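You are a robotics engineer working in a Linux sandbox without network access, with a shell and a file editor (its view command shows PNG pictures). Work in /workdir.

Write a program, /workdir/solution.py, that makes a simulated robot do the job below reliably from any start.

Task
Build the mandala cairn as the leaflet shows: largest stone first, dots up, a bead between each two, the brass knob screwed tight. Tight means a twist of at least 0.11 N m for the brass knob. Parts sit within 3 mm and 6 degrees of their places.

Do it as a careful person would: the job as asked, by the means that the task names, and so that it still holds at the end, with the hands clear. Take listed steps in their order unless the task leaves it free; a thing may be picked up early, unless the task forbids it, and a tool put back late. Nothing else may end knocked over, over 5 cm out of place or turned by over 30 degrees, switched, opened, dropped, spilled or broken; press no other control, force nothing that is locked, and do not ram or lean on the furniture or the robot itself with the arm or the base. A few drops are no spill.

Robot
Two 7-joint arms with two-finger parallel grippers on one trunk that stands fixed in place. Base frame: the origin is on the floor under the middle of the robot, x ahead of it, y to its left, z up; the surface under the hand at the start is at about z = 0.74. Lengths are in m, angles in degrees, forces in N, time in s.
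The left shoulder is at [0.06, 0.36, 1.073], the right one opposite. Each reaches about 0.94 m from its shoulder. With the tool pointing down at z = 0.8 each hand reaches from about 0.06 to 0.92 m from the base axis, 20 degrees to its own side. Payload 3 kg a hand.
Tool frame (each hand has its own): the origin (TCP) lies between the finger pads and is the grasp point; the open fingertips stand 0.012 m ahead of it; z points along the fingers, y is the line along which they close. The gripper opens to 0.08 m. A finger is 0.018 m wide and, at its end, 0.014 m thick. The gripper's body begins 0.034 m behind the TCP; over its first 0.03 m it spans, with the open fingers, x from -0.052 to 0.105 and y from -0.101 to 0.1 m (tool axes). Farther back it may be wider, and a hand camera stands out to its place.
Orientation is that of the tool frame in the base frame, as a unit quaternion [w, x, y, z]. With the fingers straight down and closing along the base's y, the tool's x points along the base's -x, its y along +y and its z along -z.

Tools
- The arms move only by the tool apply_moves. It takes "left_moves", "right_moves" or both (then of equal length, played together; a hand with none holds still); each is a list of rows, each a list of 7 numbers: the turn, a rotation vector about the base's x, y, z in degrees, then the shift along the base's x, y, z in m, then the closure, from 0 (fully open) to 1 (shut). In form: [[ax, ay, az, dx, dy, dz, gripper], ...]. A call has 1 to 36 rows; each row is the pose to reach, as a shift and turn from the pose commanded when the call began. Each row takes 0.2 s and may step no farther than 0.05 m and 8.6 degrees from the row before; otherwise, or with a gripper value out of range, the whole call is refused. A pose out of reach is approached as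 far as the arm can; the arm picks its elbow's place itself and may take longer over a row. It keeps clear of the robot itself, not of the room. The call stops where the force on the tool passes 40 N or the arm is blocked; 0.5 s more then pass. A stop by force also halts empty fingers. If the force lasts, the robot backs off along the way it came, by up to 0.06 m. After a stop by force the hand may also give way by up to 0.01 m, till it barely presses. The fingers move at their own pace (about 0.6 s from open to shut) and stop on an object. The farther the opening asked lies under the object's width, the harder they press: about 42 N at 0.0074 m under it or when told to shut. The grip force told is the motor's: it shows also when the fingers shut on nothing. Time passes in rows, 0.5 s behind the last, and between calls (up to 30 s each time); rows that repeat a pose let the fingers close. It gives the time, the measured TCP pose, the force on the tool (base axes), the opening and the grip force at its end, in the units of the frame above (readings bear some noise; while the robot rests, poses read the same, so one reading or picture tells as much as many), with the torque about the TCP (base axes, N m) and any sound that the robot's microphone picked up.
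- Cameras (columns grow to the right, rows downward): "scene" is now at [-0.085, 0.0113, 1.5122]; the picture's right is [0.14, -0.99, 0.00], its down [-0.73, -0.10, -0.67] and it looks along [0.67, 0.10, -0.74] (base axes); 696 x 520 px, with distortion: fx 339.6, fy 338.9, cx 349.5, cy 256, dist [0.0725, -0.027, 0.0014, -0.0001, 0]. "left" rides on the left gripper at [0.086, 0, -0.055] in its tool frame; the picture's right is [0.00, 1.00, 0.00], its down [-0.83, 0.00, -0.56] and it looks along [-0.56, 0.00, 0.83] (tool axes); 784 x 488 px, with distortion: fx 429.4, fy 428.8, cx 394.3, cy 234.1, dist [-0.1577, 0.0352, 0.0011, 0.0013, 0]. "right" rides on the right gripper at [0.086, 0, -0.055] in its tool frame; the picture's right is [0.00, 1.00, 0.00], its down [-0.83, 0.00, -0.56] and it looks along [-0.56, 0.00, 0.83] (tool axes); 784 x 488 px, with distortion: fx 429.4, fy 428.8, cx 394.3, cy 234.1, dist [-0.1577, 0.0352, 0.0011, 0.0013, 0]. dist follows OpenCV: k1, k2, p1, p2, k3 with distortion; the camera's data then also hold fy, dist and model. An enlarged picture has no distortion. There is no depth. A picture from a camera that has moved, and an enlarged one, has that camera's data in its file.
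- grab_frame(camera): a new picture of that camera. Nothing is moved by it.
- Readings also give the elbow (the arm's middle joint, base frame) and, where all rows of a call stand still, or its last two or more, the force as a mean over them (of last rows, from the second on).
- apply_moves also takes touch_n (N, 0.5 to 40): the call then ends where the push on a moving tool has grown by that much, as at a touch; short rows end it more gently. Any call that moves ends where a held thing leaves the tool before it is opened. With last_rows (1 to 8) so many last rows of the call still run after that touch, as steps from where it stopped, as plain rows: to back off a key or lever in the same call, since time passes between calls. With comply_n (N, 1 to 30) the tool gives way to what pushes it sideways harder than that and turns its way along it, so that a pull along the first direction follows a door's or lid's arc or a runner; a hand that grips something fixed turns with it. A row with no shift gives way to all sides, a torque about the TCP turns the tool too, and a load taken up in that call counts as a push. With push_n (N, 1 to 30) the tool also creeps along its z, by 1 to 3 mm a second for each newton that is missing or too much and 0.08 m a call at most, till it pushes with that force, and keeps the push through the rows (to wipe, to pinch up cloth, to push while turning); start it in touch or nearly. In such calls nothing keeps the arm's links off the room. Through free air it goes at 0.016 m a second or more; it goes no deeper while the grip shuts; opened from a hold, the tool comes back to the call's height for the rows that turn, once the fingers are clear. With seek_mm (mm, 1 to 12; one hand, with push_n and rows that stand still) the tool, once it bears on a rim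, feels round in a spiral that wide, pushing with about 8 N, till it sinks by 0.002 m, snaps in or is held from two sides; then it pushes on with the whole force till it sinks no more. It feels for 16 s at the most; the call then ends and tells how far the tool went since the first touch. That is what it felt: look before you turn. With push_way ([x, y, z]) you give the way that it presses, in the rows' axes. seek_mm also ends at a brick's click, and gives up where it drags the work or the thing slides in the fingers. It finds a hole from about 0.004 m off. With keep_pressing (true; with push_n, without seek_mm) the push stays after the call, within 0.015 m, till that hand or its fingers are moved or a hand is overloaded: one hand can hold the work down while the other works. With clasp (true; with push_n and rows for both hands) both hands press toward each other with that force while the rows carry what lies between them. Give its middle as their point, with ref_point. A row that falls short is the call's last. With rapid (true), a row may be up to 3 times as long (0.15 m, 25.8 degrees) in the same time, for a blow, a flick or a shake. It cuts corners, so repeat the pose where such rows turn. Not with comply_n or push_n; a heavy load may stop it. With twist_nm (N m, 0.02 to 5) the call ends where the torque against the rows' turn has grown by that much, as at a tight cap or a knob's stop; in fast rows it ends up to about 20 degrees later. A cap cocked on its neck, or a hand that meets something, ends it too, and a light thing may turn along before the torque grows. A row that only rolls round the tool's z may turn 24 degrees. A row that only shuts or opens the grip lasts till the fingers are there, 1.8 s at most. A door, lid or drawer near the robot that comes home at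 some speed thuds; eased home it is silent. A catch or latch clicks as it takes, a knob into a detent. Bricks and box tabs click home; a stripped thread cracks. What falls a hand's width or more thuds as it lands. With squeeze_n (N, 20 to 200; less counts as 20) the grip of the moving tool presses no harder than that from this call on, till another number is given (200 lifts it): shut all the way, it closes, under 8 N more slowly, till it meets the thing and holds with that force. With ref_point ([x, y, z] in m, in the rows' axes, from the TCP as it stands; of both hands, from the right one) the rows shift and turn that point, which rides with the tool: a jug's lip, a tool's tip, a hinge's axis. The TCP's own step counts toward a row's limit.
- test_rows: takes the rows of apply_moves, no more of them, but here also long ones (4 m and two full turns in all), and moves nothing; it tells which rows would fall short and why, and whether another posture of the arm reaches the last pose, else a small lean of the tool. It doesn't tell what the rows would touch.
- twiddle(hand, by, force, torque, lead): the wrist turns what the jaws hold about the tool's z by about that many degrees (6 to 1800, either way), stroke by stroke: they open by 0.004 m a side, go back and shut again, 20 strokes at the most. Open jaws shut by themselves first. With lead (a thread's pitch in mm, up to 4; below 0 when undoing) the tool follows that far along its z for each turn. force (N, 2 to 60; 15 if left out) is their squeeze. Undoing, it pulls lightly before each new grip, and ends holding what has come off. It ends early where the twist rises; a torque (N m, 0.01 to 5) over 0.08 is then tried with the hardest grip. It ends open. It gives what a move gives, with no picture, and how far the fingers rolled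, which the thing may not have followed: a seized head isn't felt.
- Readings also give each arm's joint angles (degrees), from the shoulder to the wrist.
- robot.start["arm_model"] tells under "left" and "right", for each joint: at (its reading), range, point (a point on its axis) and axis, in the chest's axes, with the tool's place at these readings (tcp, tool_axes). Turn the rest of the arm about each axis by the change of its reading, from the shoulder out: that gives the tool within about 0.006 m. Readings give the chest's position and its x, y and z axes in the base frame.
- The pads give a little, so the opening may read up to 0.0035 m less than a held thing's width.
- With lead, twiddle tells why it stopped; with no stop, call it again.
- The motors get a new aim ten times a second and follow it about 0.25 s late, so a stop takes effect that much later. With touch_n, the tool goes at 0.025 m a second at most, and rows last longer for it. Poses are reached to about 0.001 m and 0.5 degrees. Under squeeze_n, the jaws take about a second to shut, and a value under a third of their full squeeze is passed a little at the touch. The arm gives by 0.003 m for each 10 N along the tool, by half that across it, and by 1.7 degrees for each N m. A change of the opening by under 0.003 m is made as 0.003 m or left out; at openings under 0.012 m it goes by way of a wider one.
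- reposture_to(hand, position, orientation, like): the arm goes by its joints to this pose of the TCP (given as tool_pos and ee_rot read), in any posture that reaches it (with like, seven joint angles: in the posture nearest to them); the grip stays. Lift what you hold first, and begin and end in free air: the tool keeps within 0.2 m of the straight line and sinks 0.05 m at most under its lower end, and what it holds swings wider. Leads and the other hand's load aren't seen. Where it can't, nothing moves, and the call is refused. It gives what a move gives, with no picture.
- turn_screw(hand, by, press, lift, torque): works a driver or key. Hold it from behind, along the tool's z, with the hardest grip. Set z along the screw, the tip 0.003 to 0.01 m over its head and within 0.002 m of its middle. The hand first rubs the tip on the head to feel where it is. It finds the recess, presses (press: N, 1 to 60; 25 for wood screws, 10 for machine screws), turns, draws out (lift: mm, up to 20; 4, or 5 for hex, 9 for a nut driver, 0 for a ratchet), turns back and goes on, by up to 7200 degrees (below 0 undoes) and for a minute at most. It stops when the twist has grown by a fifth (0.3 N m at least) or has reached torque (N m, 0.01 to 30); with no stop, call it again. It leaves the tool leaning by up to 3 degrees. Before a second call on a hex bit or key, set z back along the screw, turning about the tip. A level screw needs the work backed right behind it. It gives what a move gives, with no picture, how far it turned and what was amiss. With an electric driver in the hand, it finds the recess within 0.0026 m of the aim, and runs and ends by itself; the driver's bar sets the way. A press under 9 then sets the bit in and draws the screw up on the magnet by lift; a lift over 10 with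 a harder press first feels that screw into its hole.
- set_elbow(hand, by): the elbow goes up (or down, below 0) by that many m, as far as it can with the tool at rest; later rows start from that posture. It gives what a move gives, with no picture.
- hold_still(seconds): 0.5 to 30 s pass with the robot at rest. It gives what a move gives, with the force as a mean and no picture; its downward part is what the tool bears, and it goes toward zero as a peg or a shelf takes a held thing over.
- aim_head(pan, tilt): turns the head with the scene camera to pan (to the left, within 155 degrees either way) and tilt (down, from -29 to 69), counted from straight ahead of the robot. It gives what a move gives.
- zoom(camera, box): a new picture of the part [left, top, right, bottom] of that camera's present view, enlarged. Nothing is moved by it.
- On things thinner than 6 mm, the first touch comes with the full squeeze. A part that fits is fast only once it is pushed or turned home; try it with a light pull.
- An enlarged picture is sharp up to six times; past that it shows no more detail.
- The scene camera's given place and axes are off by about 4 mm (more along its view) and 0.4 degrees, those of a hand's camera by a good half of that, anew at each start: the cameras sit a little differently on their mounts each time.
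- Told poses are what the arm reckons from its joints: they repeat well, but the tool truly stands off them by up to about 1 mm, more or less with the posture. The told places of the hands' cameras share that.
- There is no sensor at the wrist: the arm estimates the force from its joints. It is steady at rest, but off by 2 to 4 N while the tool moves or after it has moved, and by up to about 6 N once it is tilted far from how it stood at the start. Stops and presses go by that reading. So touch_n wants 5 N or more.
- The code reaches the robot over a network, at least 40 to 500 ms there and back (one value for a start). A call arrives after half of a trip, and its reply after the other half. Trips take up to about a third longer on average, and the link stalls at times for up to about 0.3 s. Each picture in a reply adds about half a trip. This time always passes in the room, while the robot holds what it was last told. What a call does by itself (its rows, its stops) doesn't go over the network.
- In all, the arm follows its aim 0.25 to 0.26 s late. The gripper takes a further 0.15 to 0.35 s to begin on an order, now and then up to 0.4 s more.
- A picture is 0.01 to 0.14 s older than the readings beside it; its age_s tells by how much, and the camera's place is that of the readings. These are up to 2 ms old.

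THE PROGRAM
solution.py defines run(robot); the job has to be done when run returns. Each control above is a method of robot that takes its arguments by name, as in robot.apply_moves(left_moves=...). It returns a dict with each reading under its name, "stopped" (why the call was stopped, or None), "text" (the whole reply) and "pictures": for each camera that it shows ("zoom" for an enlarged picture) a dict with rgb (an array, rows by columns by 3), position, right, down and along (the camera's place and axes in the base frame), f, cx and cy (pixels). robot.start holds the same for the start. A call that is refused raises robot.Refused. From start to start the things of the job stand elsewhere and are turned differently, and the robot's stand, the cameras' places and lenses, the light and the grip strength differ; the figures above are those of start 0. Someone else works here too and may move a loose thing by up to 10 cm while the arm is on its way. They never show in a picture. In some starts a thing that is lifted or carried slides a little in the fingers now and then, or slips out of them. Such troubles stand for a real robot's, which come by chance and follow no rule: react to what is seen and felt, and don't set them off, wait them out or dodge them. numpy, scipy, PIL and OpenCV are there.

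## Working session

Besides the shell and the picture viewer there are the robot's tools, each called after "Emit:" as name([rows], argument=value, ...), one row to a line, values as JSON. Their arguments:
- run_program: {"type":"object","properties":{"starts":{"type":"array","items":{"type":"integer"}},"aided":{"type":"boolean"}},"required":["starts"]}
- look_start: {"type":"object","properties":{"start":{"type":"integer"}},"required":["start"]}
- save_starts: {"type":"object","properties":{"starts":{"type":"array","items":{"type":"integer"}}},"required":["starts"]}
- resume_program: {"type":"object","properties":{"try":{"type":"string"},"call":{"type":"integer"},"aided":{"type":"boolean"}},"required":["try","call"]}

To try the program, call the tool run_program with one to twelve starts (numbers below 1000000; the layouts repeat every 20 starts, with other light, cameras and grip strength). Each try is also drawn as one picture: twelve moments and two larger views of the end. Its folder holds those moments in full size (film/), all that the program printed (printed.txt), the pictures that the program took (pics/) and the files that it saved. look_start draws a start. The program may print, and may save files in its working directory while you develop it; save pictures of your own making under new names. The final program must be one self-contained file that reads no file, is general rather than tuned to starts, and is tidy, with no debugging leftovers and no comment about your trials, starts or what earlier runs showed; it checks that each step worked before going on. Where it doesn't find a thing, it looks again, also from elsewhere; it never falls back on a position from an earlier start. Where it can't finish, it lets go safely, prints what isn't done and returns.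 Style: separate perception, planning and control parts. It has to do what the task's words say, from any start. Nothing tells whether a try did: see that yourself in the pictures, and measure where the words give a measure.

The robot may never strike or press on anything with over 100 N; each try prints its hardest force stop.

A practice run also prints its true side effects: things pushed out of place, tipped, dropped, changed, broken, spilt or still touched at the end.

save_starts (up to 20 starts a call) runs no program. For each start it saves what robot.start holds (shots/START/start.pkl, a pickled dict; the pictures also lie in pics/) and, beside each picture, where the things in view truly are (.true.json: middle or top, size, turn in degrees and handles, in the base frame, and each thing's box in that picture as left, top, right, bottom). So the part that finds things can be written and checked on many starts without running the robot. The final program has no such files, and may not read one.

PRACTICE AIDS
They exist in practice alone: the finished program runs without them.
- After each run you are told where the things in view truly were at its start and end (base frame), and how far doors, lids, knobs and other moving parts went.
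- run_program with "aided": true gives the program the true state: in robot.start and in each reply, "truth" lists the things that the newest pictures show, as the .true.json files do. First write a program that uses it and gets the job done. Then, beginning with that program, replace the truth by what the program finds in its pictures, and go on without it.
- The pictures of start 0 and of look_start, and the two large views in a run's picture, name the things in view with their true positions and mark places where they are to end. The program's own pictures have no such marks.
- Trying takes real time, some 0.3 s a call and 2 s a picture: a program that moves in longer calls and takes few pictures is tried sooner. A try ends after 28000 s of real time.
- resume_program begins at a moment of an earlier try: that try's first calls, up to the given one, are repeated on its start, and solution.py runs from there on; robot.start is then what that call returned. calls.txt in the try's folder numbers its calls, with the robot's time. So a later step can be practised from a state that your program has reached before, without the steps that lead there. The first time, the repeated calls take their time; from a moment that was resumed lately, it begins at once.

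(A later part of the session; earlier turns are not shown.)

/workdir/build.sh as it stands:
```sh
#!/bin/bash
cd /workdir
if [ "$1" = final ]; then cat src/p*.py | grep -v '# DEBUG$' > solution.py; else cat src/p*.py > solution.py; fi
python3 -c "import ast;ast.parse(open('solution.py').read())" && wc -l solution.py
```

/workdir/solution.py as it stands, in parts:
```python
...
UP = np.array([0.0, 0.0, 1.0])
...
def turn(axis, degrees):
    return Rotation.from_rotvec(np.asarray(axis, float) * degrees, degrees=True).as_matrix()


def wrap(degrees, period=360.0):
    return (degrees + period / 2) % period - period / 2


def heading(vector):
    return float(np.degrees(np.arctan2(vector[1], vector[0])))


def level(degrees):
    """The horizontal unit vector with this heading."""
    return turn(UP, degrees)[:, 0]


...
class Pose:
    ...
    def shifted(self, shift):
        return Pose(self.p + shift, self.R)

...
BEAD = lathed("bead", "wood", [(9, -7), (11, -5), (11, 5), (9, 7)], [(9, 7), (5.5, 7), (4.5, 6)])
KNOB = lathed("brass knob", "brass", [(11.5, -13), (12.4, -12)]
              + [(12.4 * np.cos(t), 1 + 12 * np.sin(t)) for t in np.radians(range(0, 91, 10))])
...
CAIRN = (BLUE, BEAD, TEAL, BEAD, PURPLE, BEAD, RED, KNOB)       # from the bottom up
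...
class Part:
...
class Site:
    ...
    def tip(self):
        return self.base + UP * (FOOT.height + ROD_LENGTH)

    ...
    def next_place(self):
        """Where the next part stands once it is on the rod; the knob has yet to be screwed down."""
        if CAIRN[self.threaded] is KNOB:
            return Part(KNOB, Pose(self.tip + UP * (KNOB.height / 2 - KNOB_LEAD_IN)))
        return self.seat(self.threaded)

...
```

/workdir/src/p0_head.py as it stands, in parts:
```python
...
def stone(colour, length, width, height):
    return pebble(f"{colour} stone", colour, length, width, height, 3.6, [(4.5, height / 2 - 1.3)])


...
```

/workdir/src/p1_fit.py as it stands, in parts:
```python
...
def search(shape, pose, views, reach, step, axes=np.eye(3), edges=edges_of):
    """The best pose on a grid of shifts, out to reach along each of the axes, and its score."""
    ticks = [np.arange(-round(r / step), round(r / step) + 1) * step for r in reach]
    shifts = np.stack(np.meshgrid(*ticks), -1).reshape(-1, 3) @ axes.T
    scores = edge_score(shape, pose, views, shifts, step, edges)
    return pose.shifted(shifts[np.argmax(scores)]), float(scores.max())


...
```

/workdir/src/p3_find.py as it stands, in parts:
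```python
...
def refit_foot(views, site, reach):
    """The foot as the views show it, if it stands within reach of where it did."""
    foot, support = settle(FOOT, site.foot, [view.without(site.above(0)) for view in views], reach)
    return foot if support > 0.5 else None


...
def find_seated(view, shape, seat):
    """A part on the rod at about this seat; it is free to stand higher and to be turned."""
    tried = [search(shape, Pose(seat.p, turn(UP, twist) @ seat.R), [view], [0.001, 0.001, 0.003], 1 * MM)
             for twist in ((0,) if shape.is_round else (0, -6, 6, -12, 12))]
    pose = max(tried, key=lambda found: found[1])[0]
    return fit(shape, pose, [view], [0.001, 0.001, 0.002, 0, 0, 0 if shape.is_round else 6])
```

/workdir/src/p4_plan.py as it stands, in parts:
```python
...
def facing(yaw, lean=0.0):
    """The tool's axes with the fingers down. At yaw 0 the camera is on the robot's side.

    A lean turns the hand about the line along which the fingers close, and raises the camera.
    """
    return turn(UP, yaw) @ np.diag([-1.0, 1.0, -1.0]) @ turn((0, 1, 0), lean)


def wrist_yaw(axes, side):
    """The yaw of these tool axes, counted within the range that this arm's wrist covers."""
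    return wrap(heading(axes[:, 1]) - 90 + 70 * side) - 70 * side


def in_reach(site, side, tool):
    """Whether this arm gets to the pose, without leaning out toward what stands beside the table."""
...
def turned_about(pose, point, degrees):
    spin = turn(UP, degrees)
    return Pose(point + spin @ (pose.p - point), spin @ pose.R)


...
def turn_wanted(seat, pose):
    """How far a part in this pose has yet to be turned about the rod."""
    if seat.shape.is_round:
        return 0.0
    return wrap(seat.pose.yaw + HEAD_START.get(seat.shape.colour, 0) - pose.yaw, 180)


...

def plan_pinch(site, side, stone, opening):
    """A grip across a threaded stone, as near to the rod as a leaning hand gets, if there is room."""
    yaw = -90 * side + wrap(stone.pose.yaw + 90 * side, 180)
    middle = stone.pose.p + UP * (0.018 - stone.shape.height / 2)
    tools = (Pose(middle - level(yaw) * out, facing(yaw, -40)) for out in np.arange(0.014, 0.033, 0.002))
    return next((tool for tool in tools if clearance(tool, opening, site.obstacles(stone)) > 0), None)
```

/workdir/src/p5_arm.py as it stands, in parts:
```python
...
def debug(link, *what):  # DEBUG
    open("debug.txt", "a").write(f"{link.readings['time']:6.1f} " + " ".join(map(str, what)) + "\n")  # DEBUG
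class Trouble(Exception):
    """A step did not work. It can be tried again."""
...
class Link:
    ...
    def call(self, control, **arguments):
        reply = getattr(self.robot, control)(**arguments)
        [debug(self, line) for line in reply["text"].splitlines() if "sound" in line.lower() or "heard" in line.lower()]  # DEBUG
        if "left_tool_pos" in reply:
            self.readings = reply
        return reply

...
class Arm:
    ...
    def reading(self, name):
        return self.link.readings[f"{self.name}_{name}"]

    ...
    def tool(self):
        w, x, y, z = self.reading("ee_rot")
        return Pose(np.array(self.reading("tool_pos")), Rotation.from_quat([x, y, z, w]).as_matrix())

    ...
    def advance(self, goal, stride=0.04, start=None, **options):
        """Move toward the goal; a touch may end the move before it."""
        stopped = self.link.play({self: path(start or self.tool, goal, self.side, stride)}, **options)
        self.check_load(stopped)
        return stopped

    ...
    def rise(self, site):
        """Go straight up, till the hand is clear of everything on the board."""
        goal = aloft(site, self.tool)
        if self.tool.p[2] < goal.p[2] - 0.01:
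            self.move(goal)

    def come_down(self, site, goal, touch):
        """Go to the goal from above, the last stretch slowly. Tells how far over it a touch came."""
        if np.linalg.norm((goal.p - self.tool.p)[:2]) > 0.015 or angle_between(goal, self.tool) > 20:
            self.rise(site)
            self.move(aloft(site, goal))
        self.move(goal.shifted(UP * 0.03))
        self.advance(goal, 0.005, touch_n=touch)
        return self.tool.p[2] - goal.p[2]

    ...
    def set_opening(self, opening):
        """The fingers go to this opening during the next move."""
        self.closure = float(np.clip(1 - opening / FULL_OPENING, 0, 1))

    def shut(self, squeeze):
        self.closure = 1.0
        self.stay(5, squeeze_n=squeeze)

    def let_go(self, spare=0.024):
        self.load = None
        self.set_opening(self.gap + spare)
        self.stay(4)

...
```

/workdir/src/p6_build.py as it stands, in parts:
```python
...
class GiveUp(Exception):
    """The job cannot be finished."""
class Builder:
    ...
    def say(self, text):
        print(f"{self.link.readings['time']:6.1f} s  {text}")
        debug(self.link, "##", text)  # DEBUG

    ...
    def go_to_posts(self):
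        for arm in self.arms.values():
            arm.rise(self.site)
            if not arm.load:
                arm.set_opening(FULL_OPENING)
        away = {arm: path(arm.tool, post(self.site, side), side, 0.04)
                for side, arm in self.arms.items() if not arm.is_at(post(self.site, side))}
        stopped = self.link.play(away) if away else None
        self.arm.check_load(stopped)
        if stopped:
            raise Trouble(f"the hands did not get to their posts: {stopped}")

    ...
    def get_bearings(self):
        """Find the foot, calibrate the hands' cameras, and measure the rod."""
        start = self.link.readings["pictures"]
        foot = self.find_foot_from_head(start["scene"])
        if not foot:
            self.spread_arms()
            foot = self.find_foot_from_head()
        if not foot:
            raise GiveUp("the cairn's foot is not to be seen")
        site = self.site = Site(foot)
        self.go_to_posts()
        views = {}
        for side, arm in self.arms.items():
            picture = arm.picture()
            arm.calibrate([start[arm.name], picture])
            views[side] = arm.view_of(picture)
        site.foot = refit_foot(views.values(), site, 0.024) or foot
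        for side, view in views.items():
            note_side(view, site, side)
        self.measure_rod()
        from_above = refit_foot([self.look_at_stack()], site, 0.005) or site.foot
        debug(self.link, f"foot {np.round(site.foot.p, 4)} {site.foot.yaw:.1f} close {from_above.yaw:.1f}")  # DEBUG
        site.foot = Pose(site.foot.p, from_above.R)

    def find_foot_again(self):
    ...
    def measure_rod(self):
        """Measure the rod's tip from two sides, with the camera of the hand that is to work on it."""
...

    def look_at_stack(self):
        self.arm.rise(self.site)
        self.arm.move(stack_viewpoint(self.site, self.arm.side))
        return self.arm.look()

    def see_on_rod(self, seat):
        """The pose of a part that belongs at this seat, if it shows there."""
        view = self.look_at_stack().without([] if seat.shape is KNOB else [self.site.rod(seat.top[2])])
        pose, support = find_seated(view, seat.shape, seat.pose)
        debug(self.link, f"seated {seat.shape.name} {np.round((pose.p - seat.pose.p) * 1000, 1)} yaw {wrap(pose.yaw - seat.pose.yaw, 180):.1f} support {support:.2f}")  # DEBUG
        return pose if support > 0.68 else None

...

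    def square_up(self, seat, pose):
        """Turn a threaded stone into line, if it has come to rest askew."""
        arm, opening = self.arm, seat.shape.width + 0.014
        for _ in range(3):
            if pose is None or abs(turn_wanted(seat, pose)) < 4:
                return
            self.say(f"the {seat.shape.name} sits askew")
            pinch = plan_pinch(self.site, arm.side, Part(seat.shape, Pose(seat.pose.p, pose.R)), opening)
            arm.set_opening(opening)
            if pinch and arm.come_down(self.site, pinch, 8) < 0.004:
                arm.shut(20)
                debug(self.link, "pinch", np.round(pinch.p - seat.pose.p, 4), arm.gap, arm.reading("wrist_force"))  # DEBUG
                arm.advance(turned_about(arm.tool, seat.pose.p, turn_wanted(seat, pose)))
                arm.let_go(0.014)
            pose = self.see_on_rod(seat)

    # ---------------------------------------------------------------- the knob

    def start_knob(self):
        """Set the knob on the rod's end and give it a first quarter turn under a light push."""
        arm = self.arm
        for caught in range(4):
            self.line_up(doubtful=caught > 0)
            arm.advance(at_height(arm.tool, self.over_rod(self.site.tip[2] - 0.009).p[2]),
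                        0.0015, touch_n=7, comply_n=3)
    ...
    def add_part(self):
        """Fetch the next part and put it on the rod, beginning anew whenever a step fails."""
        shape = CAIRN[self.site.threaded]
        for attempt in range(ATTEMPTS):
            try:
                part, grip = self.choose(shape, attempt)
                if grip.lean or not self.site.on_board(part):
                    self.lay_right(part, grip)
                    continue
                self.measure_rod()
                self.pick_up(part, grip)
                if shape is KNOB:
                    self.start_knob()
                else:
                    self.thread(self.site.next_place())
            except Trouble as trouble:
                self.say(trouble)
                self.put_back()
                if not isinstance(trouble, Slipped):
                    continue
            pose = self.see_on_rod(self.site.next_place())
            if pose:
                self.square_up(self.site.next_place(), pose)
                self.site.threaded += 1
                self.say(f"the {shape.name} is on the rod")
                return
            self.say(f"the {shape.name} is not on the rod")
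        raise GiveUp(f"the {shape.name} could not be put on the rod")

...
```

```bash
cd /workdir && ls runs/020_start6 runs/020_start6/film && head -20 runs/020_start6/calls.txt && for s in runs/020_start0 runs/020_start16; do echo == $s; cat $s/debug.txt | grep -v "rod \[\|foot support" | cut -c1-170 ; done
```

```text
runs/020_start6:
calls.txt
debug.txt
film
film.png
pics
printed.txt
solution.py

runs/020_start6/film:
00_0s.png
01_26s.png
02_48s.png
03_72s.png
04_95s.png
05_122s.png
06_147s.png
07_188s.png
08_234s.png
09_293s.png
10_366s.png
11_432s.png
1 1.5 s apply_moves
2 1.6 s grab_frame
3 2.0 s grab_frame
4 7.4 s apply_moves
5 7.5 s zoom
6 9.0 s apply_moves
7 9.1 s zoom
8 11.9 s apply_moves
9 12.0 s grab_frame
10 12.2 s zoom
11 15.2 s apply_moves
12 15.3 s grab_frame
13 17.5 s apply_moves
14 19.3 s apply_moves
15 21.4 s apply_moves
16 23.4 s apply_moves
17 25.2 s apply_moves
18 26.4 s apply_moves
19 28.2 s apply_moves
20 30.3 s apply_moves
== runs/020_start0
  10.8 foot [0.6125 0.1093 0.7629] 91.1 close 90.0
  10.8 ## SPOIL flip
  14.5 ## the blue stone has to be laid right first
  32.3 release [0.503 0.229 0.763] [ 0.  0. -1.] tilt 180 short 0.0019 [10.6, 24.5, 4.4, 142.3, -8.6, 13.4, 53.0]
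  40.0 take blue stone [0.502 0.23  0.758] 29 with left yaw 29 lean 0 opening 0.080 width 0.056 room 0.022
  51.8 ## the blue stone does not lie as it was seen
  57.3 suspects 1.18 left [0.547 0.319 0.758] 1.06 left [0.609 0.167 0.787]
  62.7 examined [0.547 0.319 0.758] [0.5465 0.3193 0.759 ] tilt 2 way -31
  62.7 take blue stone [0.546 0.319 0.759] 31 with left yaw -149 lean 0 opening 0.080 width 0.056 room 0.012
  83.7 ## MISTURN -6
  86.2 held blue stone [-0.1  0.1 10.1] at [0.6129 0.1094 0.9293] yaw -0.4 abs -0.4 tilt 0.4 support 0.82 gap 0.0555
  92.6 in [0.6124 0.1096 0.8748] short 0.0000 F [0.0, -1.6, -1.0]
  92.6 held blue stone [-0.1  0.1 10.1] at [0.6126 0.1099 0.8644] yaw -0.2 abs 0.2 tilt 0.2 support 0.88 gap 0.0555
  98.9 seated blue stone [-0.   0.2 -2.2] yaw -6.4 support 0.91
  98.9 ## the blue stone sits askew
 108.1 pinch [0.0031 0.0278 0.008 ] 0.0524 [-0.8, 0.8, 1.0]
 114.8 seated blue stone [ 0.1 -0.7 -2.7] yaw -0.1 support 0.92
 114.8 ## the blue stone is on the rod
 118.2 take bead [0.542 0.39  0.756] -0 with left yaw -64 lean 0 opening 0.046 width 0.022 room 0.024
 139.7 held bead [-0.3  0.1  8.2] at [0.612  0.1093 0.9317] yaw 0.0 abs -0.0 tilt 0.8 support 0.97 gap 0.0209
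 145.9 in [0.6122 0.1101 0.8754] short 0.0000 F [-0.5, -2.0, 0.6]
 145.9 held bead [-0.6  0.1  8.4] at [0.6123 0.1097 0.8669] yaw -0.0 abs 0.5 tilt 0.5 support 0.75 gap 0.0209
 150.9 seated bead [0.  1.2 0.9] yaw 0.0 support 0.90
 150.9 ## the bead is on the rod
 154.4 take teal stone [ 0.644 -0.171  0.759] 10 with right yaw 10 lean 0 opening 0.073 width 0.049 room 0.031
 178.0 held teal stone [-0.2 -0.  10.7] at [0.6137 0.1101 0.9299] yaw -0.6 abs 0.2 tilt 1.1 support 0.83 gap 0.0483
 184.5 in [0.6128 0.1095 0.8747] short -0.0008 F [-0.5, -1.4, 0.1]
 184.5 held teal stone [-0.2 -0.  10.7] at [0.6131 0.1093 0.8645] yaw -0.6 abs 0.7 tilt 0.5 support 0.86 gap 0.0483
 189.6 seated teal stone [ 0.9  0.  -1.3] yaw -10.3 support 0.93
 189.6 ## the teal stone sits askew
 199.0 pinch [-0.0046 -0.0256  0.0085] 0.0418 [-6.3, -4.2, 5.8]
 207.0 seated teal stone [ 1.4  1.8 -0.6] yaw 5.5 support 0.96
 207.0 ## the teal stone sits askew
 217.4 pinch [ 0.0025 -0.0259  0.0085] 0.041 [-3.9, -4.2, 6.2]
 227.6 seated teal stone [0.7 1.4 2.4] yaw -15.5 support 0.56
 227.6 ## the teal stone is on the rod
 231.1 take bead [ 0.633 -0.08   0.756] -0 with right yaw 55 lean 0 opening 0.046 width 0.022 room 0.019
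 252.1 held bead [-0.7  0.   9.3] at [0.6157 0.1203 0.931 ] yaw 0.0 abs 0.3 tilt 0.2 support 1.00 gap 0.0209
 258.5 in [0.6144 0.1186 0.8753] short -0.0003 F [-2.8, -0.4, 0.4]
 258.5 held bead [-0.7  0.   9.3] at [0.6145 0.1194 0.8664] yaw 0.0 abs 0.3 tilt 0.6 support 0.79 gap 0.0209
 263.8 seated bead [ 0.6 -0.3 -0.5] yaw -0.0 support 0.94
 263.8 ## the bead is on the rod
 267.3 take purple stone [0.642 0.389 0.758] 5 with left yaw 5 lean 0 opening 0.066 width 0.042 room 0.032
 286.6 ## MISTURN -9
 290.0 held purple stone [ 0.5  0.  10.9] at [0.6134 0.1206 0.9286] yaw -0.1 abs 2.0 tilt 0.2 support 0.74 gap 0.041
 296.5 in [0.6145 0.1187 0.8746] short -0.0004 F [0.8, -1.3, -0.8]
 296.5 held purple stone [ 0.5 -0.1 11.1] at [0.6144 0.1195 0.8634] yaw -0.4 abs 1.2 tilt 1.1 support 0.82 gap 0.041
 302.8 seated purple stone [ 0.2 -0.1 -1.5] yaw -6.0 support 0.93
 302.8 ## the purple stone sits askew
 312.6 pinch [0.0023 0.0219 0.009 ] 0.0091 [1.1, 2.3, 3.4]
 319.5 seated purple stone [-0.6 -1.3  3.3] yaw -17.9 support 0.60
 319.5 ## the purple stone is on the rod
 322.9 take bead [0.652 0.299 0.756] 0 with left yaw -54 lean 0 opening 0.046 width 0.022 room 0.044
 342.0 ## SPOIL bead on stone
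 348.2 ## dropped on purpose
 352.6 seated bead [-1.3  1.1  2.5] yaw 0.0 support 0.49
 352.6 ## the bead is not on the rod
 356.0 suspects 1.23 left [0.616 0.135 0.869]
 361.8 examined [0.616 0.135 0.869] [0.6156 0.1355 0.8695] tilt 1 way -44
 361.8 take bead [0.616 0.136 0.87 ] 4 with left yaw -89 lean 0 opening 0.046 width 0.022 room 0.006
 361.8 ## the bead has to be laid right first
 381.3 release [0.505 0.233 0.763] [ 0.  0. -1.] tilt 1 short 0.0026 [15.5, 24.3, 0.3, 142.2, -0.8, 13.5, 46.9]
 388.6 suspects 0.69 left [0.506 0.234 0.756]
 393.8 examined [0.506 0.234 0.756] [0.5058 0.2345 0.7561] tilt 3 way -25
 393.8 take bead [0.506 0.235 0.756] 1 with left yaw 15 lean 0 opening 0.046 width 0.022 room 0.021
 417.7 held bead [1.1 0.1 8.3] at [0.6151 0.1145 0.9308] yaw 0.0 abs -0.2 tilt 0.9 support 0.96 gap 0.0209
 423.7 in [0.6148 0.1123 0.878 ] short -0.0002 F [-0.1, -0.7, 0.1]
 423.7 held bead [1.2 0.1 8.2] at [0.6147 0.1138 0.8697] yaw 0.0 abs -0.2 tilt 0.3 support 0.80 gap 0.0209
 428.7 seated bead [ 0.1 -0.4 -1.1] yaw 0.0 support 0.92
 428.7 ## the bead is on the rod
 432.1 take red stone [ 0.554 -0.081  0.757] -8 with right yaw -8 lean 0 opening 0.059 width 0.035 room 0.035
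 452.9 ## MISTURN -9
 456.6 held red stone [ 1.  -0.  12.9] at [0.6154 0.1123 0.9286] yaw 2.4 abs 6.3 tilt 0.8 support 0.87 gap 0.0338
 461.4 in [0.6152 0.1147 0.9   ] short 0.0004 F [-1.5, 0.3, -0.5]
 461.4 held red stone [ 1.1  0.  12.8] at [0.6155 0.1133 0.8875] yaw 2.5 abs 4.0 tilt 0.6 support 0.90 gap 0.0338
 467.7 seated red stone [ 0.8 -0.  -1.9] yaw -4.9 support 0.85
 467.7 ## the red stone sits askew
 476.8 pinch [-0.0019 -0.0219  0.0095] 0.0087 [-4.1, -4.7, 3.8]
 483.9 seated red stone [1.1 0.9 2.5] yaw -3.5 support 0.61
 483.9 ## the red stone is on the rod
 483.9 ## SPOIL flip
 487.4 ## the brass knob has to be laid right first
 509.5 release [ 0.505 -0.007  0.789] [ 0.16  0.89 -0.42] tilt 90 short 0.0002 [22.9, 33.8, 5.1, 127.7, 118.4, 52.5, 16.0]
 519.7 take brass knob [0.508 0.006 0.763] -1 with right yaw 65 lean 0 opening 0.049 width 0.025 room 0.046
 530.6 ## the brass knob does not lie as it was seen
 537.2 suspects 0.79 right [0.509 0.006 0.763]
 542.0 examined [0.509 0.006 0.763] [0.5072 0.001  0.7627] tilt 90 way -100
 542.0 take brass knob [0.507 0.001 0.763] -10 with right yaw 80 lean 0 opening 0.049 width 0.025 room 0.040
 542.0 ## the brass knob has to be laid right first
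 564.9 heard: thud
 566.4 ## the brass knob slipped out of the fingers
 566.4 heard: thud, thud
 577.9 seated brass knob [-0.  -0.2 -2.1] yaw 0.0 support 0.26
 577.9 ## the brass knob is not on the rod
 581.4 suspects
 600.4 ## no brass knob is to be seen where a hand can take it
 604.0 suspects
 623.5 ## no brass knob is to be seen where a hand can take it
 627.1 suspects
 646.2 ## no brass knob is to be seen where a hand can take it
 649.8 suspects
 669.0 ## no brass knob is to be seen where a hand can take it
 672.9 suspects
 691.8 ## no brass knob is to be seen where a hand can take it
 695.4 suspects
 715.0 ## no brass knob is to be seen where a hand can take it
 718.8 suspects
 737.6 ## no brass knob is to be seen where a hand can take it
 741.3 suspects
 760.0 ## no brass knob is to be seen where a hand can take it
 763.6 suspects
 783.0 ## no brass knob is to be seen where a hand can take it
 786.7 suspects
 805.7 ## no brass knob is to be seen where a hand can take it
 807.7 ## giving up: the brass knob could not be put on the rod. Not done: brass knob, screwing the knob down tight
== runs/020_start16
  10.6 foot [0.4628 0.0083 0.7631] 90.7 close 89.9
  13.9 take blue stone [0.403 0.199 0.759] 164 with left yaw -16 lean 0 opening 0.080 width 0.056 room 0.021
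  30.7 ## MISTURN -9
  33.3 held blue stone [0.1 0.  5.2] at [0.4627 0.0083 0.9347] yaw -0.2 abs -0.1 tilt 0.5 support 0.83 gap 0.0558
  38.8 in [0.4625 0.0083 0.8755] short 0.0003 F [2.6, 1.3, -0.1]
  38.8 held blue stone [0.1 0.1 5.1] at [0.4626 0.0081 0.87  ] yaw 0.0 abs -1.7 tilt 1.3 support 0.85 gap 0.0558
  44.4 seated blue stone [-0.6 -0.5 -2. ] yaw -8.6 support 0.94
  44.4 ## the blue stone sits askew
  53.3 pinch [0.0042 0.0277 0.008 ] 0.0525 [1.9, -1.3, 0.0]
  59.7 seated blue stone [-0.4 -0.9 -1.9] yaw -0.4 support 0.97
  59.7 ## the blue stone is on the rod
  62.9 take bead [0.393 0.289 0.756] -0 with left yaw -63 lean 0 opening 0.046 width 0.022 room 0.040
  82.7 held bead [-0.4  0.   9.1] at [0.4631 0.0081 0.9313] yaw 0.0 abs 0.3 tilt 0.3 support 0.98 gap 0.0211
  88.2 in [0.4629 0.0082 0.8758] short 0.0000 F [1.6, -0.4, -0.3]
  88.2 held bead [-0.8  0.   9.4] at [0.4626 0.0073 0.8662] yaw 0.0 abs -0.1 tilt 0.4 support 0.85 gap 0.0211
  93.0 seated bead [-0.4  0.8  1.9] yaw 0.0 support 0.87
  93.0 ## the bead is on the rod
  93.0 ## SPOIL flip
  96.2 ## the teal stone has to be laid right first
 127.0 release [ 0.353 -0.042  0.805] [ 0.17  0.98 -0.09] tilt 70 short -0.0008 [45.2, 32.9, -16.6, 153.7, 131.1, 95.2, 1.8]
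 138.0 take teal stone [ 0.353 -0.059  0.759] 85 with right yaw 70 lean 0 opening 0.075 width 0.051 room 0.015
 147.1 ## the teal stone shows no dots
 153.4 suspects 1.04 right [ 0.353 -0.059  0.759]
 158.2 examined [ 0.353 -0.059  0.759] [ 0.3524 -0.0594  0.759 ] tilt 179 way 24
 158.2 take teal stone [ 0.352 -0.059  0.759] 86 with right yaw 71 lean 0 opening 0.075 width 0.051 room 0.016
 158.2 ## the teal stone has to be laid right first
 178.0 release [ 0.353 -0.11   0.765] [ 0.  0. -1.] tilt 179 short 0.0013 [43.2, 18.3, -1.1, 156.1, 8.2, 5.6, 64.0]
 184.8 suspects 1.10 right [ 0.352 -0.109  0.759]
 189.2 examined [ 0.352 -0.109  0.759] [ 0.3519 -0.1091  0.7591] tilt 179 way 78
 189.2 take teal stone [ 0.352 -0.109  0.759] 164 with right yaw -16 lean 0 opening 0.073 width 0.049 room 0.022
 189.2 ## the teal stone has to be laid right first
 206.0 release [ 0.353 -0.11   0.765] [ 0.  0. -1.] tilt 179 short 0.0010 [48.4, 18.6, -4.4, 155.9, 15.1, 5.4, 59.0]
 212.8 suspects 1.10 right [ 0.354 -0.11   0.759]
 217.3 examined [ 0.354 -0.11   0.759] [ 0.3536 -0.1098  0.7598] tilt 179 way 67
 217.3 take teal stone [ 0.354 -0.11   0.76 ] 150 with right yaw -30 lean -25 opening 0.073 width 0.049 room 0.036
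 217.3 ## the teal stone has to be laid right first
 241.9 release [ 0.353 -0.04   0.805] [ 0.17  0.98 -0.09] tilt 70 short 0.0002 [15.2, 31.9, 8.4, 152.0, 123.0, 83.1, -5.5]
 252.8 suspects 0.98 right [ 0.346 -0.058  0.759]
 257.8 examined [ 0.346 -0.058  0.759] [ 0.3461 -0.0575  0.7582] tilt 1 way 15
 257.8 take teal stone [ 0.346 -0.058  0.76 ] 70 with right yaw 70 lean 0 opening 0.073 width 0.049 room 0.020
 277.3 held teal stone [-0.2  0.1  6.9] at [0.4636 0.0098 0.9346] yaw -0.2 abs 0.4 tilt 0.8 support 0.89 gap 0.0485
 282.9 in [0.4625 0.0094 0.8764] short -0.0002 F [0.9, -1.4, -0.9]
 282.9 held teal stone [-0.1 -0.   6.9] at [0.4627 0.0096 0.8698] yaw -0.5 abs -0.1 tilt 1.4 support 0.87 gap 0.0485
 288.6 seated teal stone [-0.5  0.2 -2.7] yaw 0.6 support 0.93
 288.6 ## the teal stone is on the rod
 291.8 take bead [ 0.502 -0.181  0.758] 0 with right yaw 65 lean 0 opening 0.046 width 0.022 room 0.027
 309.6 held bead [0.3 0.  9.1] at [0.463  0.0106 0.9322] yaw 0.0 abs 0.1 tilt 0.7 support 0.99 gap 0.0211
 315.2 in [0.4627 0.0098 0.8763] short 0.0002 F [-1.0, 0.5, -0.2]
 315.2 held bead [0.4 0.  9.1] at [0.4627 0.0095 0.8675] yaw -0.0 abs 0.1 tilt 0.2 support 0.85 gap 0.0211
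 319.8 seated bead [-0.3 -0.8  0.8] yaw 0.0 support 0.90
 319.8 ## the bead is on the rod
 323.0 take purple stone [0.507 0.302 0.759] 16 with left yaw 16 lean 0 opening 0.066 width 0.042 room 0.024
 340.2 ## MISTURN -6
 343.6 held purple stone [-0.   0.   7.3] at [0.463  0.0081 0.9334] yaw -0.1 abs 1.9 tilt 0.4 support 0.87 gap 0.0413
 349.1 in [0.4632 0.0088 0.8755] short -0.0004 F [1.2, -1.0, 0.3]
 349.1 held purple stone [0.  0.  7.3] at [0.4629 0.0087 0.8677] yaw -0.1 abs 1.5 tilt 0.3 support 0.88 gap 0.0413
 354.6 seated purple stone [-0.3  0.2 -1.7] yaw -3.9 support 0.95
 354.6 ## the purple stone sits askew
 363.2 pinch [0.0015 0.0219 0.009 ] 0.036 [1.3, 3.4, 5.3]
 370.1 seated purple stone [-0.4 -1.2 -1.7] yaw -7.9 support 0.94
 370.1 ## the purple stone sits askew
 378.5 pinch [0.003  0.0218 0.009 ] 0.0373 [1.1, 0.7, 6.1]
 385.6 seated purple stone [ 0.1 -2.  -1. ] yaw -2.8 support 0.90
 385.6 ## the purple stone sits askew
 394.2 pinch [0.0011 0.022  0.009 ] 0.0356 [1.9, 1.6, 3.6]
 401.0 seated purple stone [ 0.1 -2.5 -0.7] yaw -5.1 support 0.95
 401.0 ## the purple stone is on the rod
 404.2 take bead [0.492 0.215 0.757] -0 with left yaw -54 lean 0 opening 0.046 width 0.022 room 0.067
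 420.3 ## SPOIL bead on stone
 426.9 ## dropped on purpose
 430.9 seated bead [-1.2  0.9 -4. ] yaw 0.0 support 0.48
 430.9 ## the bead is not on the rod
 434.0 suspects 1.39 left [0.461 0.027 0.869]
 439.0 examined [0.461 0.027 0.869] [0.4609 0.027  0.8698] tilt 1 way 10
 439.0 take bead [0.461 0.027 0.87 ] 1 with left yaw -80 lean 0 opening 0.046 width 0.022 room 0.005
 439.0 ## the bead has to be laid right first
 456.5 release [0.353 0.126 0.763] [ 0.  0. -1.] tilt 1 short 0.0025 [2.9, 21.3, 24.3, 153.6, -51.8, 10.9, 107.0]
 463.3 suspects 0.77 left [0.354 0.127 0.756]
 467.5 examined [0.354 0.127 0.756] [0.3548 0.1249 0.7552] tilt 1 way -28
 467.5 take bead [0.355 0.125 0.756] 0 with left yaw 15 lean 0 opening 0.046 width 0.022 room 0.021
 488.3 held bead [-0.2 -0.   9.1] at [0.4629 0.0059 0.9309] yaw -0.0 abs 0.4 tilt 0.4 support 0.98 gap 0.0208
 493.6 in [0.463  0.0061 0.8796] short -0.0001 F [3.2, -1.4, -0.1]
 493.6 held bead [ 0.3 -0.   8.8] at [0.4632 0.0066 0.8705] yaw -0.0 abs 0.2 tilt 0.6 support 0.87 gap 0.0208
 497.7 seated bead [-0.3  0.3 -0.5] yaw 0.0 support 0.88
 497.7 ## the bead is on the rod
 500.9 take red stone [ 0.403 -0.18   0.758] -8 with right yaw -8 lean 0 opening 0.059 width 0.035 room 0.047
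 518.0 ## MISTURN -6
 521.4 held red stone [0.4 0.1 7.7] at [0.4629 0.0073 0.9341] yaw 0.2 abs 4.2 tilt 1.0 support 0.92 gap 0.034
 526.0 in [0.4636 0.0076 0.894 ] short -0.0001 F [0.8, 0.5, 1.4]
 526.0 held red stone [0.5 0.1 7.8] at [0.4635 0.0073 0.8865] yaw 0.0 abs 4.1 tilt 0.8 support 0.84 gap 0.034
 531.5 seated red stone [-0.  -0.1 -1.1] yaw -2.4 support 0.86
 531.5 ## the red stone sits askew
 539.8 pinch [-0.001  -0.022   0.0095] 0.0248 [-2.2, -8.9, 12.1]
 547.9 seated red stone [ 1.9 -1.1 -2.3] yaw 16.8 support 0.57
 547.9 ## the red stone is on the rod
 547.9 ## SPOIL flip
 551.1 ## the brass knob has to be laid right first
 580.7 release [ 0.353 -0.113  0.788] [ 0.16  0.89 -0.42] tilt 90 short -0.0005 [16.6, 21.4, 3.5, 157.1, 119.4, 63.1, 1.1]
 590.4 take brass knob [ 0.357 -0.103  0.763] -1 with right yaw 66 lean 0 opening 0.049 width 0.025 room 0.048
 599.3 ## the brass knob does not lie as it was seen
 605.1 suspects 0.78 right [ 0.357 -0.103  0.763]
 609.2 examined [ 0.357 -0.103  0.763] [ 0.355  -0.1065  0.7608] tilt 87 way -101
 609.2 take brass knob [ 0.355 -0.106  0.761] -11 with right yaw 79 lean 0 opening 0.049 width 0.025 room 0.038
 609.2 ## the brass knob has to be laid right first
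 634.9 release [ 0.354 -0.111  0.788] [ 0.16  0.89 -0.42] tilt 22 short 0.0004 [18.0, 21.3, 2.6, 157.2, 120.3, 63.6, 0.7]
 644.9 suspects 1.09 right [ 0.353 -0.118  0.763]
 648.9 examined [ 0.353 -0.118  0.763] [ 0.3529 -0.1174  0.7621] tilt 2 way 30
 648.9 take brass knob [ 0.353 -0.117  0.763] 0 with right yaw -15 lean 0 opening 0.049 width 0.025 room 0.025
 672.6 held brass knob [ 0.9 -0.   2.1] at [0.4639 0.0084 0.9386] yaw 0.0 abs 0.3 tilt 1.2 support 1.00 gap 0.0244
 676.6 knob in [0.4641 0.0095 0.9162] depth 0.0061 F [-1.4, 1.2, 1.5]
 687.4 seated brass knob [-0.3  0.8 -1.4] yaw 0.0 support 0.96
 687.4 ## the brass knob is on the rod
 687.4 ## giving up: enough. Not done: screwing the knob down tight
```

```bash
cd /workdir && for d in runs/0*; do f=$d/debug.txt; [ -f $f ] || f=$d/printed.txt; n=$(grep -c "seated" $f 2>/dev/null); [ "${n:-0}" -gt 0 ] && { echo -n "$d: "; grep -E "held .* stone|seated .* stone|MISTURN" $f | python3 -c "
import sys,re
last=None;out=[]
for l in sys.stdin:
    if 'MISTURN' in l: out.append('MIS');continue
    m=re.search(r'held (\w+) stone \[([^\]]*)\].*abs ([-\d.]+)',l)
    if m: last=(m[1],m[2].split()[-1],m[3]);continue
    m=re.search(r'seated (\w+) stone.*yaw ([-\d.]+)',l)
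    if m and last: out.append(f'{last[0][:2]} z{last[1]} {last[2]}>{m[2]}'); last=None
print(' | '.join(out))"; }; done
```

```text
runs/013_start22: bl z5.6 -0.1>0.2 | te z6.5 0.4>-0.5 | pu z7.5 1.2>1.7 | re z7. 2.9>2.1
runs/013_start28: bl z6. -1.0>-0.4 | te z6.9 0.7>0.5 | pu z6.3 1.8>2.5 | re z7.5 2.8>1.9
runs/013_start36: bl z6. -0.7>2.6 | te z5.5 0.4>0.3 | pu z7.3 2.0>1.8 | re z7.5 3.1>2.5
runs/014_start20: bl z5.3 -1.4>0.1 | te z6.3 0.1>-0.0 | pu z6.5 1.7>2.2 | re z7.1 3.8>2.6
runs/014_start21: bl z5.2 -0.2>0.0 | te z15.7 1.0>0.6 | pu z9.5 1.8>1.8 | re z8.1 3.8>3.1
runs/014_start23: bl z5.3 0.3>0.1 | te z6.1 1.1>-0.2 | pu z6.3 1.4>2.0 | re z6.3 3.9>2.7
runs/014_start24: bl z5.5 0.6>0.5 | te z6.7 1.0>0.5 | pu z6.7 1.8>2.2 | re z7.5 4.0>2.9
runs/014_start25: bl z5.6 -0.9>2.8 | te z6.3 -0.0>-0.4 | pu z6.3 1.2>1.9 | re z7.2 4.3>3.6
runs/014_start27: bl z5. 1.0>-0.0 | te z7. 2.6>0.2 | pu z6.6 1.2>1.8 | re z6.5 4.3>4.0
runs/014_start29: bl z5.8 -0.2>0.6 | te z6.8 1.6>0.5 | pu z6.8 1.6>2.2 | re z10.5 3.9>3.2
runs/014_start30: bl z5.6 0.2>0.2 | te z6.5 1.2>0.6 | pu z7.2 1.9>2.2 | re z6.8 3.6>3.1
runs/014_start31: bl z6.4 0.6>0.4 | te z9.5 0.6>0.6 | pu z6.9 2.1>1.8 | re z7.3 4.6>3.8
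runs/014_start35: bl z5.6 0.3>0.3 | te z6.9 0.3>-0.1 | pu z6.7 2.1>2.4 | re z7.6 3.9>3.2
runs/014_start39: bl z5.4 0.5>0.1 | te z6.9 0.9>1.2 | pu z6.3 1.5>1.5 | re z7.9 3.6>2.8
runs/014_start46: bl z5.4 0.4>0.1 | te z5.9 0.7>0.9
runs/019_start0: MIS | bl z4.9 0.3>-9.7 | MIS | te z10.3 0.3>6.7 | pu z6.3 1.1>1.9 | MIS | re z7.8 4.2>11.3
runs/019_start1: MIS | bl z5.3 -0.6>-9.0 | MIS | te z6.9 0.6>-5.3 | pu z6.7 1.2>1.8 | re z7.2 3.9>3.0
runs/019_start16: bl z5.5 0.7>0.9 | te z7.2 1.0>0.9
runs/019_start2: MIS | bl z5.7 -0.6>8.8 | te z12.5 0.6>-0.1 | pu z9.6 1.1>1.4 | MIS | re z7.7 4.0>-5.4
runs/020_start0: MIS | bl z10.1 0.2>-6.4 | te z10.7 0.7>-10.3 | MIS | pu z11.1 1.2>-6.0 | MIS | re z12.8 4.0>-4.9
runs/020_start16: MIS | bl z5.1 -1.7>-8.6 | te z6.9 -0.1>0.6 | MIS | pu z7.3 1.5>-3.9 | MIS | re z7.8 4.1>-2.4
runs/020_start6: bl z5.6 0.7>-1.1 | te z6.2 0.7>0.1 | pu z6.1 1.5>1.3
runs/020_start8: MIS | bl z10.5 1.9>8.7 | MIS | te z6.2 1.4>-5.7 | MIS | pu z6.6 1.0>-3.9 | MIS | re z7.3 4.2>-2.6
```

```bash
cd /workdir && ls runs/020_start0/pics | head -100 | tr '\n' ' '; grep -n "" runs/020_start0/calls.txt | sed -n '95,135p'
```

```text
000_left.json 000_left.png 000_right.json 000_right.png 000_scene.json 000_scene.png 002_left.json 002_left.png 003_right.json 003_right.png 006_zoom.json 006_zoom.png 008_zoom.json 008_zoom.png 010_left.json 010_left.png 011_zoom.json 011_zoom.png 014_left.json 014_left.png 031_left.json 031_left.png 033_zoom.json 033_zoom.png 036_zoom.json 036_zoom.png 040_left.json 040_left.png 045_left.json 045_left.png 046_right.json 046_right.png 048_zoom.json 048_zoom.png 051_zoom.json 051_zoom.png 054_zoom.json 054_zoom.png 056_zoom.json 056_zoom.png 060_left.json 060_left.png 068_left.json 068_left.png 069_zoom.json 069_zoom.png 073_zoom.json 073_zoom.png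 079_left.json 079_left.png 090_left.json 090_left.png 093_left.json 093_left.png 096_zoom.json 096_zoom.png 098_zoom.json 098_zoom.png 102_left.json 102_left.png 109_left.json 109_left.png 110_zoom.json 110_zoom.png 114_zoom.json 114_zoom.png 118_left.json 118_left.png 121_right.json 121_right.png 123_zoom.json 123_zoom.png 125_zoom.json 125_zoom.png 129_right.json 129_right.png 136_right.json 136_right.png 137_zoom.json 137_zoom.png 141_zoom.json 141_zoom.png 145_right.json 145_right.png 156_right.json 156_right.png 167_right.json 167_right.png 170_right.json 170_right.png 172_zoom.json 172_zoom.png 174_zoom.json 174_zoom.png 177_right.json 177_right.png 184_right.json 184_right.png 185_zoom.json 185_zoom.png 95:95 151.2 s grab_frame
96:96 154.4 s apply_moves
97:97 154.6 s grab_frame
98:98 158.9 s apply_moves
99:99 159.2 s zoom
100:100 160.9 s apply_moves
101:101 161.1 s zoom
102:102 165.4 s apply_moves
103:103 167.2 s apply_moves
104:104 167.3 s grab_frame
105:105 168.7 s apply_moves
106:106 171.0 s apply_moves
107:107 173.1 s apply_moves
108:108 175.1 s apply_moves
109:109 178.0 s apply_moves
110:110 178.2 s grab_frame
111:111 178.6 s zoom
112:112 180.3 s apply_moves
113:113 184.5 s apply_moves
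114:114 184.7 s zoom
115:115 187.0 s apply_moves
116:116 188.5 s apply_moves
117:117 189.6 s apply_moves
118:118 189.8 s grab_frame
119:119 192.1 s apply_moves
120:120 193.8 s apply_moves
121:121 195.9 s apply_moves
122:122 199.0 s apply_moves
123:123 200.9 s apply_moves
124:124 203.4 s apply_moves
125:125 205.1 s apply_moves
126:126 207.0 s apply_moves
127:127 207.2 s grab_frame
128:128 209.5 s apply_moves
129:129 211.2 s apply_moves
130:130 213.5 s apply_moves
131:131 217.4 s apply_moves
132:132 219.2 s apply_moves
133:133 222.9 s apply_moves
134:134 224.6 s apply_moves
135:135 225.7 s apply_moves
```

```bash
cd /workdir/runs/020_start0/pics && python3 -c "
from PIL import Image
ims=[Image.open(f).convert('RGB') for f in ['137_zoom.png','141_zoom.png','145_right.png','167_right.png']]
W=784;H=488
o=Image.new('RGB',(2*W,2*H))
for i,m in enumerate(ims): o.paste(m.resize((W,H)),((i%2)*W,(i//2)*H))
o.save('/workdir/dev/out.png')"
```

```text
(no output)
```

View /workdir/dev/out.png

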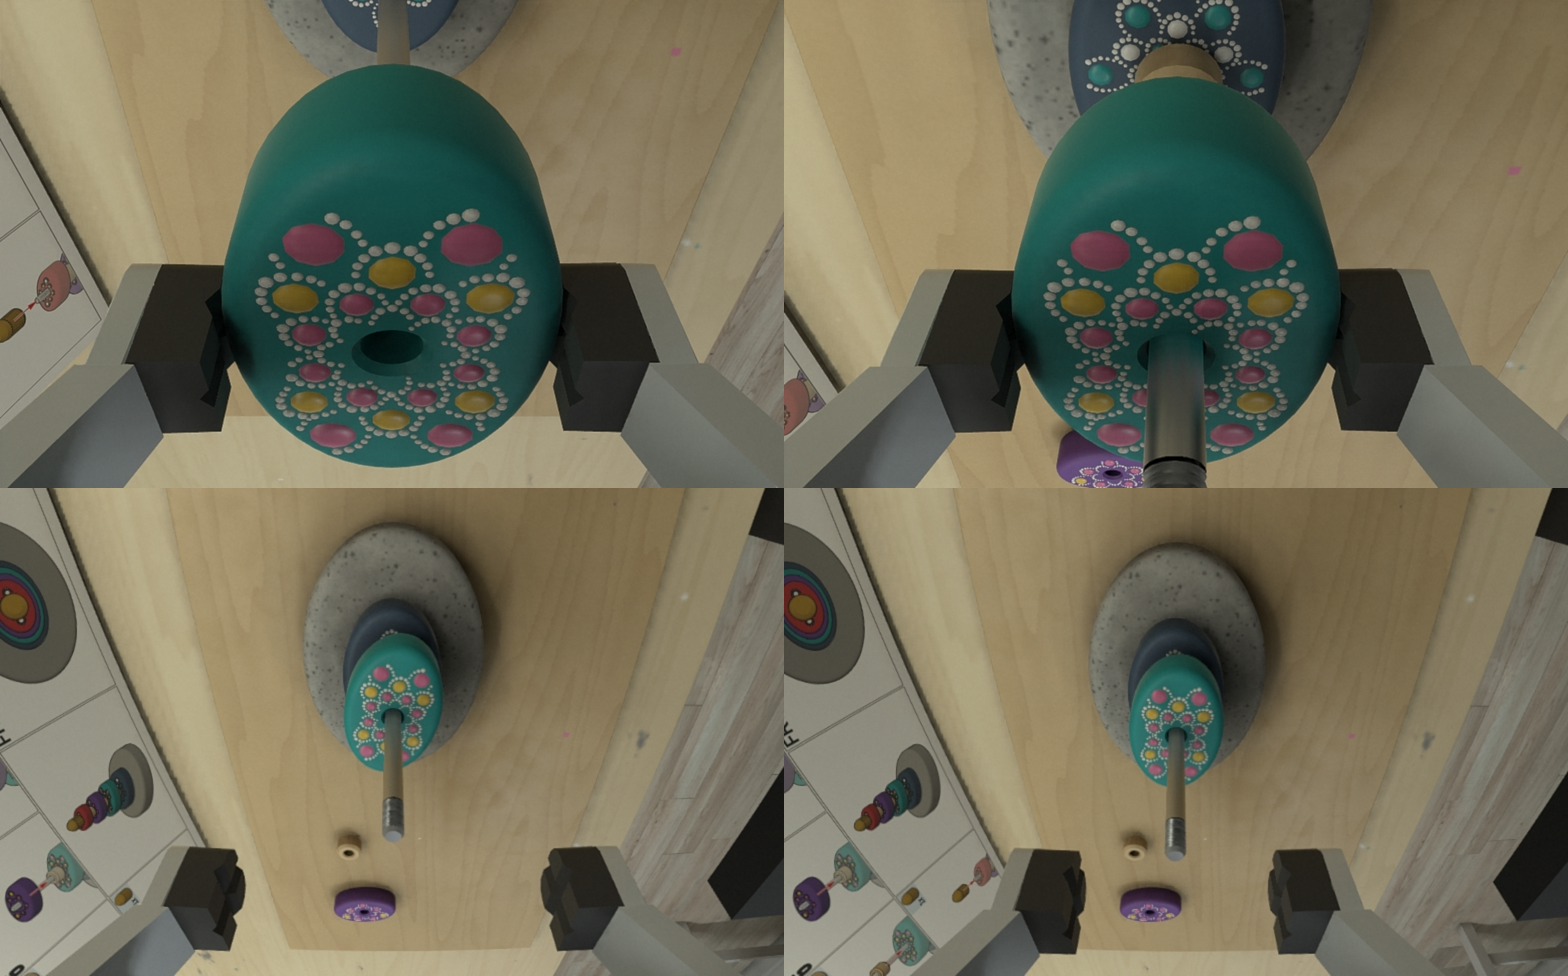

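```bash
cd /workdir && python3 - <<'E'
import re
def sub(path, old, new):
    s=open(path).read(); assert s.count(old)==1,(path,old,s.count(old)); open(path,'w').write(s.replace(old,new))
p4='src/p4_plan.py'
sub(p4,'return wrap(heading(axes[:, 1]) - 90 + 70 * side) - 70 * side','return wrap(heading(axes[:, 1]) - 90 + 40 * side) - 40 * side')
s=open(p4).read()
s=s[:s.index('def plan_pinch')]+'''def plan_pinch(side, stone):
    """A grip across a threaded stone, with the hand leaning so that it clears the rod's tip.

    A hand that lies nearly level takes a stone at its middle, but the foot leaves no room for
    that at the lowest one.
    """
    yaw = -90 * side + wrap(stone.pose.yaw + 90 * side, 180)
    if stone.shape is CAIRN[0]:
        return Pose(stone.pose.p + UP * 0.008 - level(yaw) * 0.028, facing(yaw, -40))
    return Pose(stone.pose.p + UP * 0.006 - level(yaw) * 0.008, facing(yaw + 180, 70))
'''
open(p4,'w').write(s)
sub('src/p3_find.py','(0, -6, 6, -12, 12))]','range(-30, 31, 6))]')
p5='src/p5_arm.py'
sub(p5,'''    def come_down(self''','''    def raise_elbow(self):
        """Bring back an elbow that has swung sideways, where it might meet the room."""
        debug(self.link, self.name, "joints", self.reading("joint angles"), self.reading("elbow"))  # DEBUG
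        if abs(self.reading("joint angles")[2]) > 20:
            self.link.call("set_elbow", hand=self.name, by=0.3)
            debug(self.link, self.name, "ELBOW", self.reading("joint angles"), self.reading("elbow"), self.link.readings["stopped"])  # DEBUG

    def come_down(self''')
p6='src/p6_build.py'
sub(p6,'''            arm.rise(self.site)
            if not arm.load:''','''            arm.rise(self.site)
            arm.raise_elbow()
            if not arm.load:''')
s=open(p6).read()
a=s.index('    def square_up'); b=s.index('    # ---------------------------------------------------------------- the knob')
s=s[:a]+'''    def turn_on_rod(self, seat, pose):
        """Take hold of a threaded stone that lies in this pose, and turn it into line."""
        arm = self.arm
        arm.set_opening(seat.shape.width + 0.016)
        pinch = plan_pinch(arm.side, Part(seat.shape, Pose(seat.pose.p, pose.R)))
        if not in_reach(self.site, arm.side, pinch) or arm.come_down(self.site, pinch, 8) > 0.004:
            raise Trouble(f"the fingers do not get round the {seat.shape.name}")
        arm.shut(20)
        debug(self.link, "pinch", np.round(arm.tool.p - seat.pose.p, 4), arm.gap, arm.reading("wrist_force"), arm.reading("joint angles"))  # DEBUG
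        arm.advance(turned_about(arm.tool, seat.pose.p, turn_wanted(seat, pose)).shifted(UP * 0.001))
        arm.let_go(0.016)

    def square_up(self, pose):
        """See to it that the newest stone lies in line with the foot."""
        site, name = self.site, CAIRN[self.site.threaded].name
        for _ in range(4):
            if pose and abs(turn_wanted(site.next_place(), pose)) < 4:
                return
            self.say(f"the {name} does not show in line with the foot")
            try:
                if pose:
                    self.turn_on_rod(site.next_place(), pose)
            except Trouble as trouble:
                self.say(trouble)
            self.go_to_posts()
            self.measure_foot()
            pose = self.see_on_rod(site.next_place())

'''+s[b:]
open(p6,'w').write(s)
sub(p6,'self.square_up(self.site.next_place(), pose)','self.square_up(pose)')
sub(p6,'''        self.measure_rod()
        from_above = refit_foot([self.look_at_stack()], site, 0.005) or site.foot
        debug(self.link, f"foot {np.round(site.foot.p, 4)} {site.foot.yaw:.1f} close {from_above.yaw:.1f}")  # DEBUG
        site.foot = Pose(site.foot.p, from_above.R)
''','''        self.measure_foot()
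''')
sub(p6,'''    def look_at_stack(self):''','''    def measure_foot(self):
        """Measure where the rod stands and, from above, how the foot is turned."""
        site = self.site
        self.measure_rod()
        from_above = refit_foot([self.look_at_stack()], site, 0.005) or site.foot
        debug(self.link, f"foot {np.round(site.foot.p, 4)} {site.foot.yaw:.1f} close {from_above.yaw:.1f}")  # DEBUG
        site.foot = Pose(site.foot.p, from_above.R)

    def look_at_stack(self):''')
E
cat > dev/askew.py <<'E'


class Test(Builder):
    def get_bearings(self):
        super().get_bearings()
        self.rng = np.random.default_rng(int(abs(self.site.foot.p[0] * 1e5)))

    def thread(self, seat):
        if seat.shape is not BEAD:
            by = self.rng.choice([-18, -11, -7, 7, 11, 18])
            self.say(f"MISTURN {by}")
            seat = Part(seat.shape, Pose(seat.pose.p, turn(UP, by) @ seat.pose.R))
        super().thread(seat)

    def add_part(self):
        if CAIRN[self.site.threaded] is KNOB:
            raise GiveUp("enough")
        super().add_part()


Builder = Test
E
./build.sh && cat dev/askew.py >> solution.py
```

```text
1504 solution.py
```

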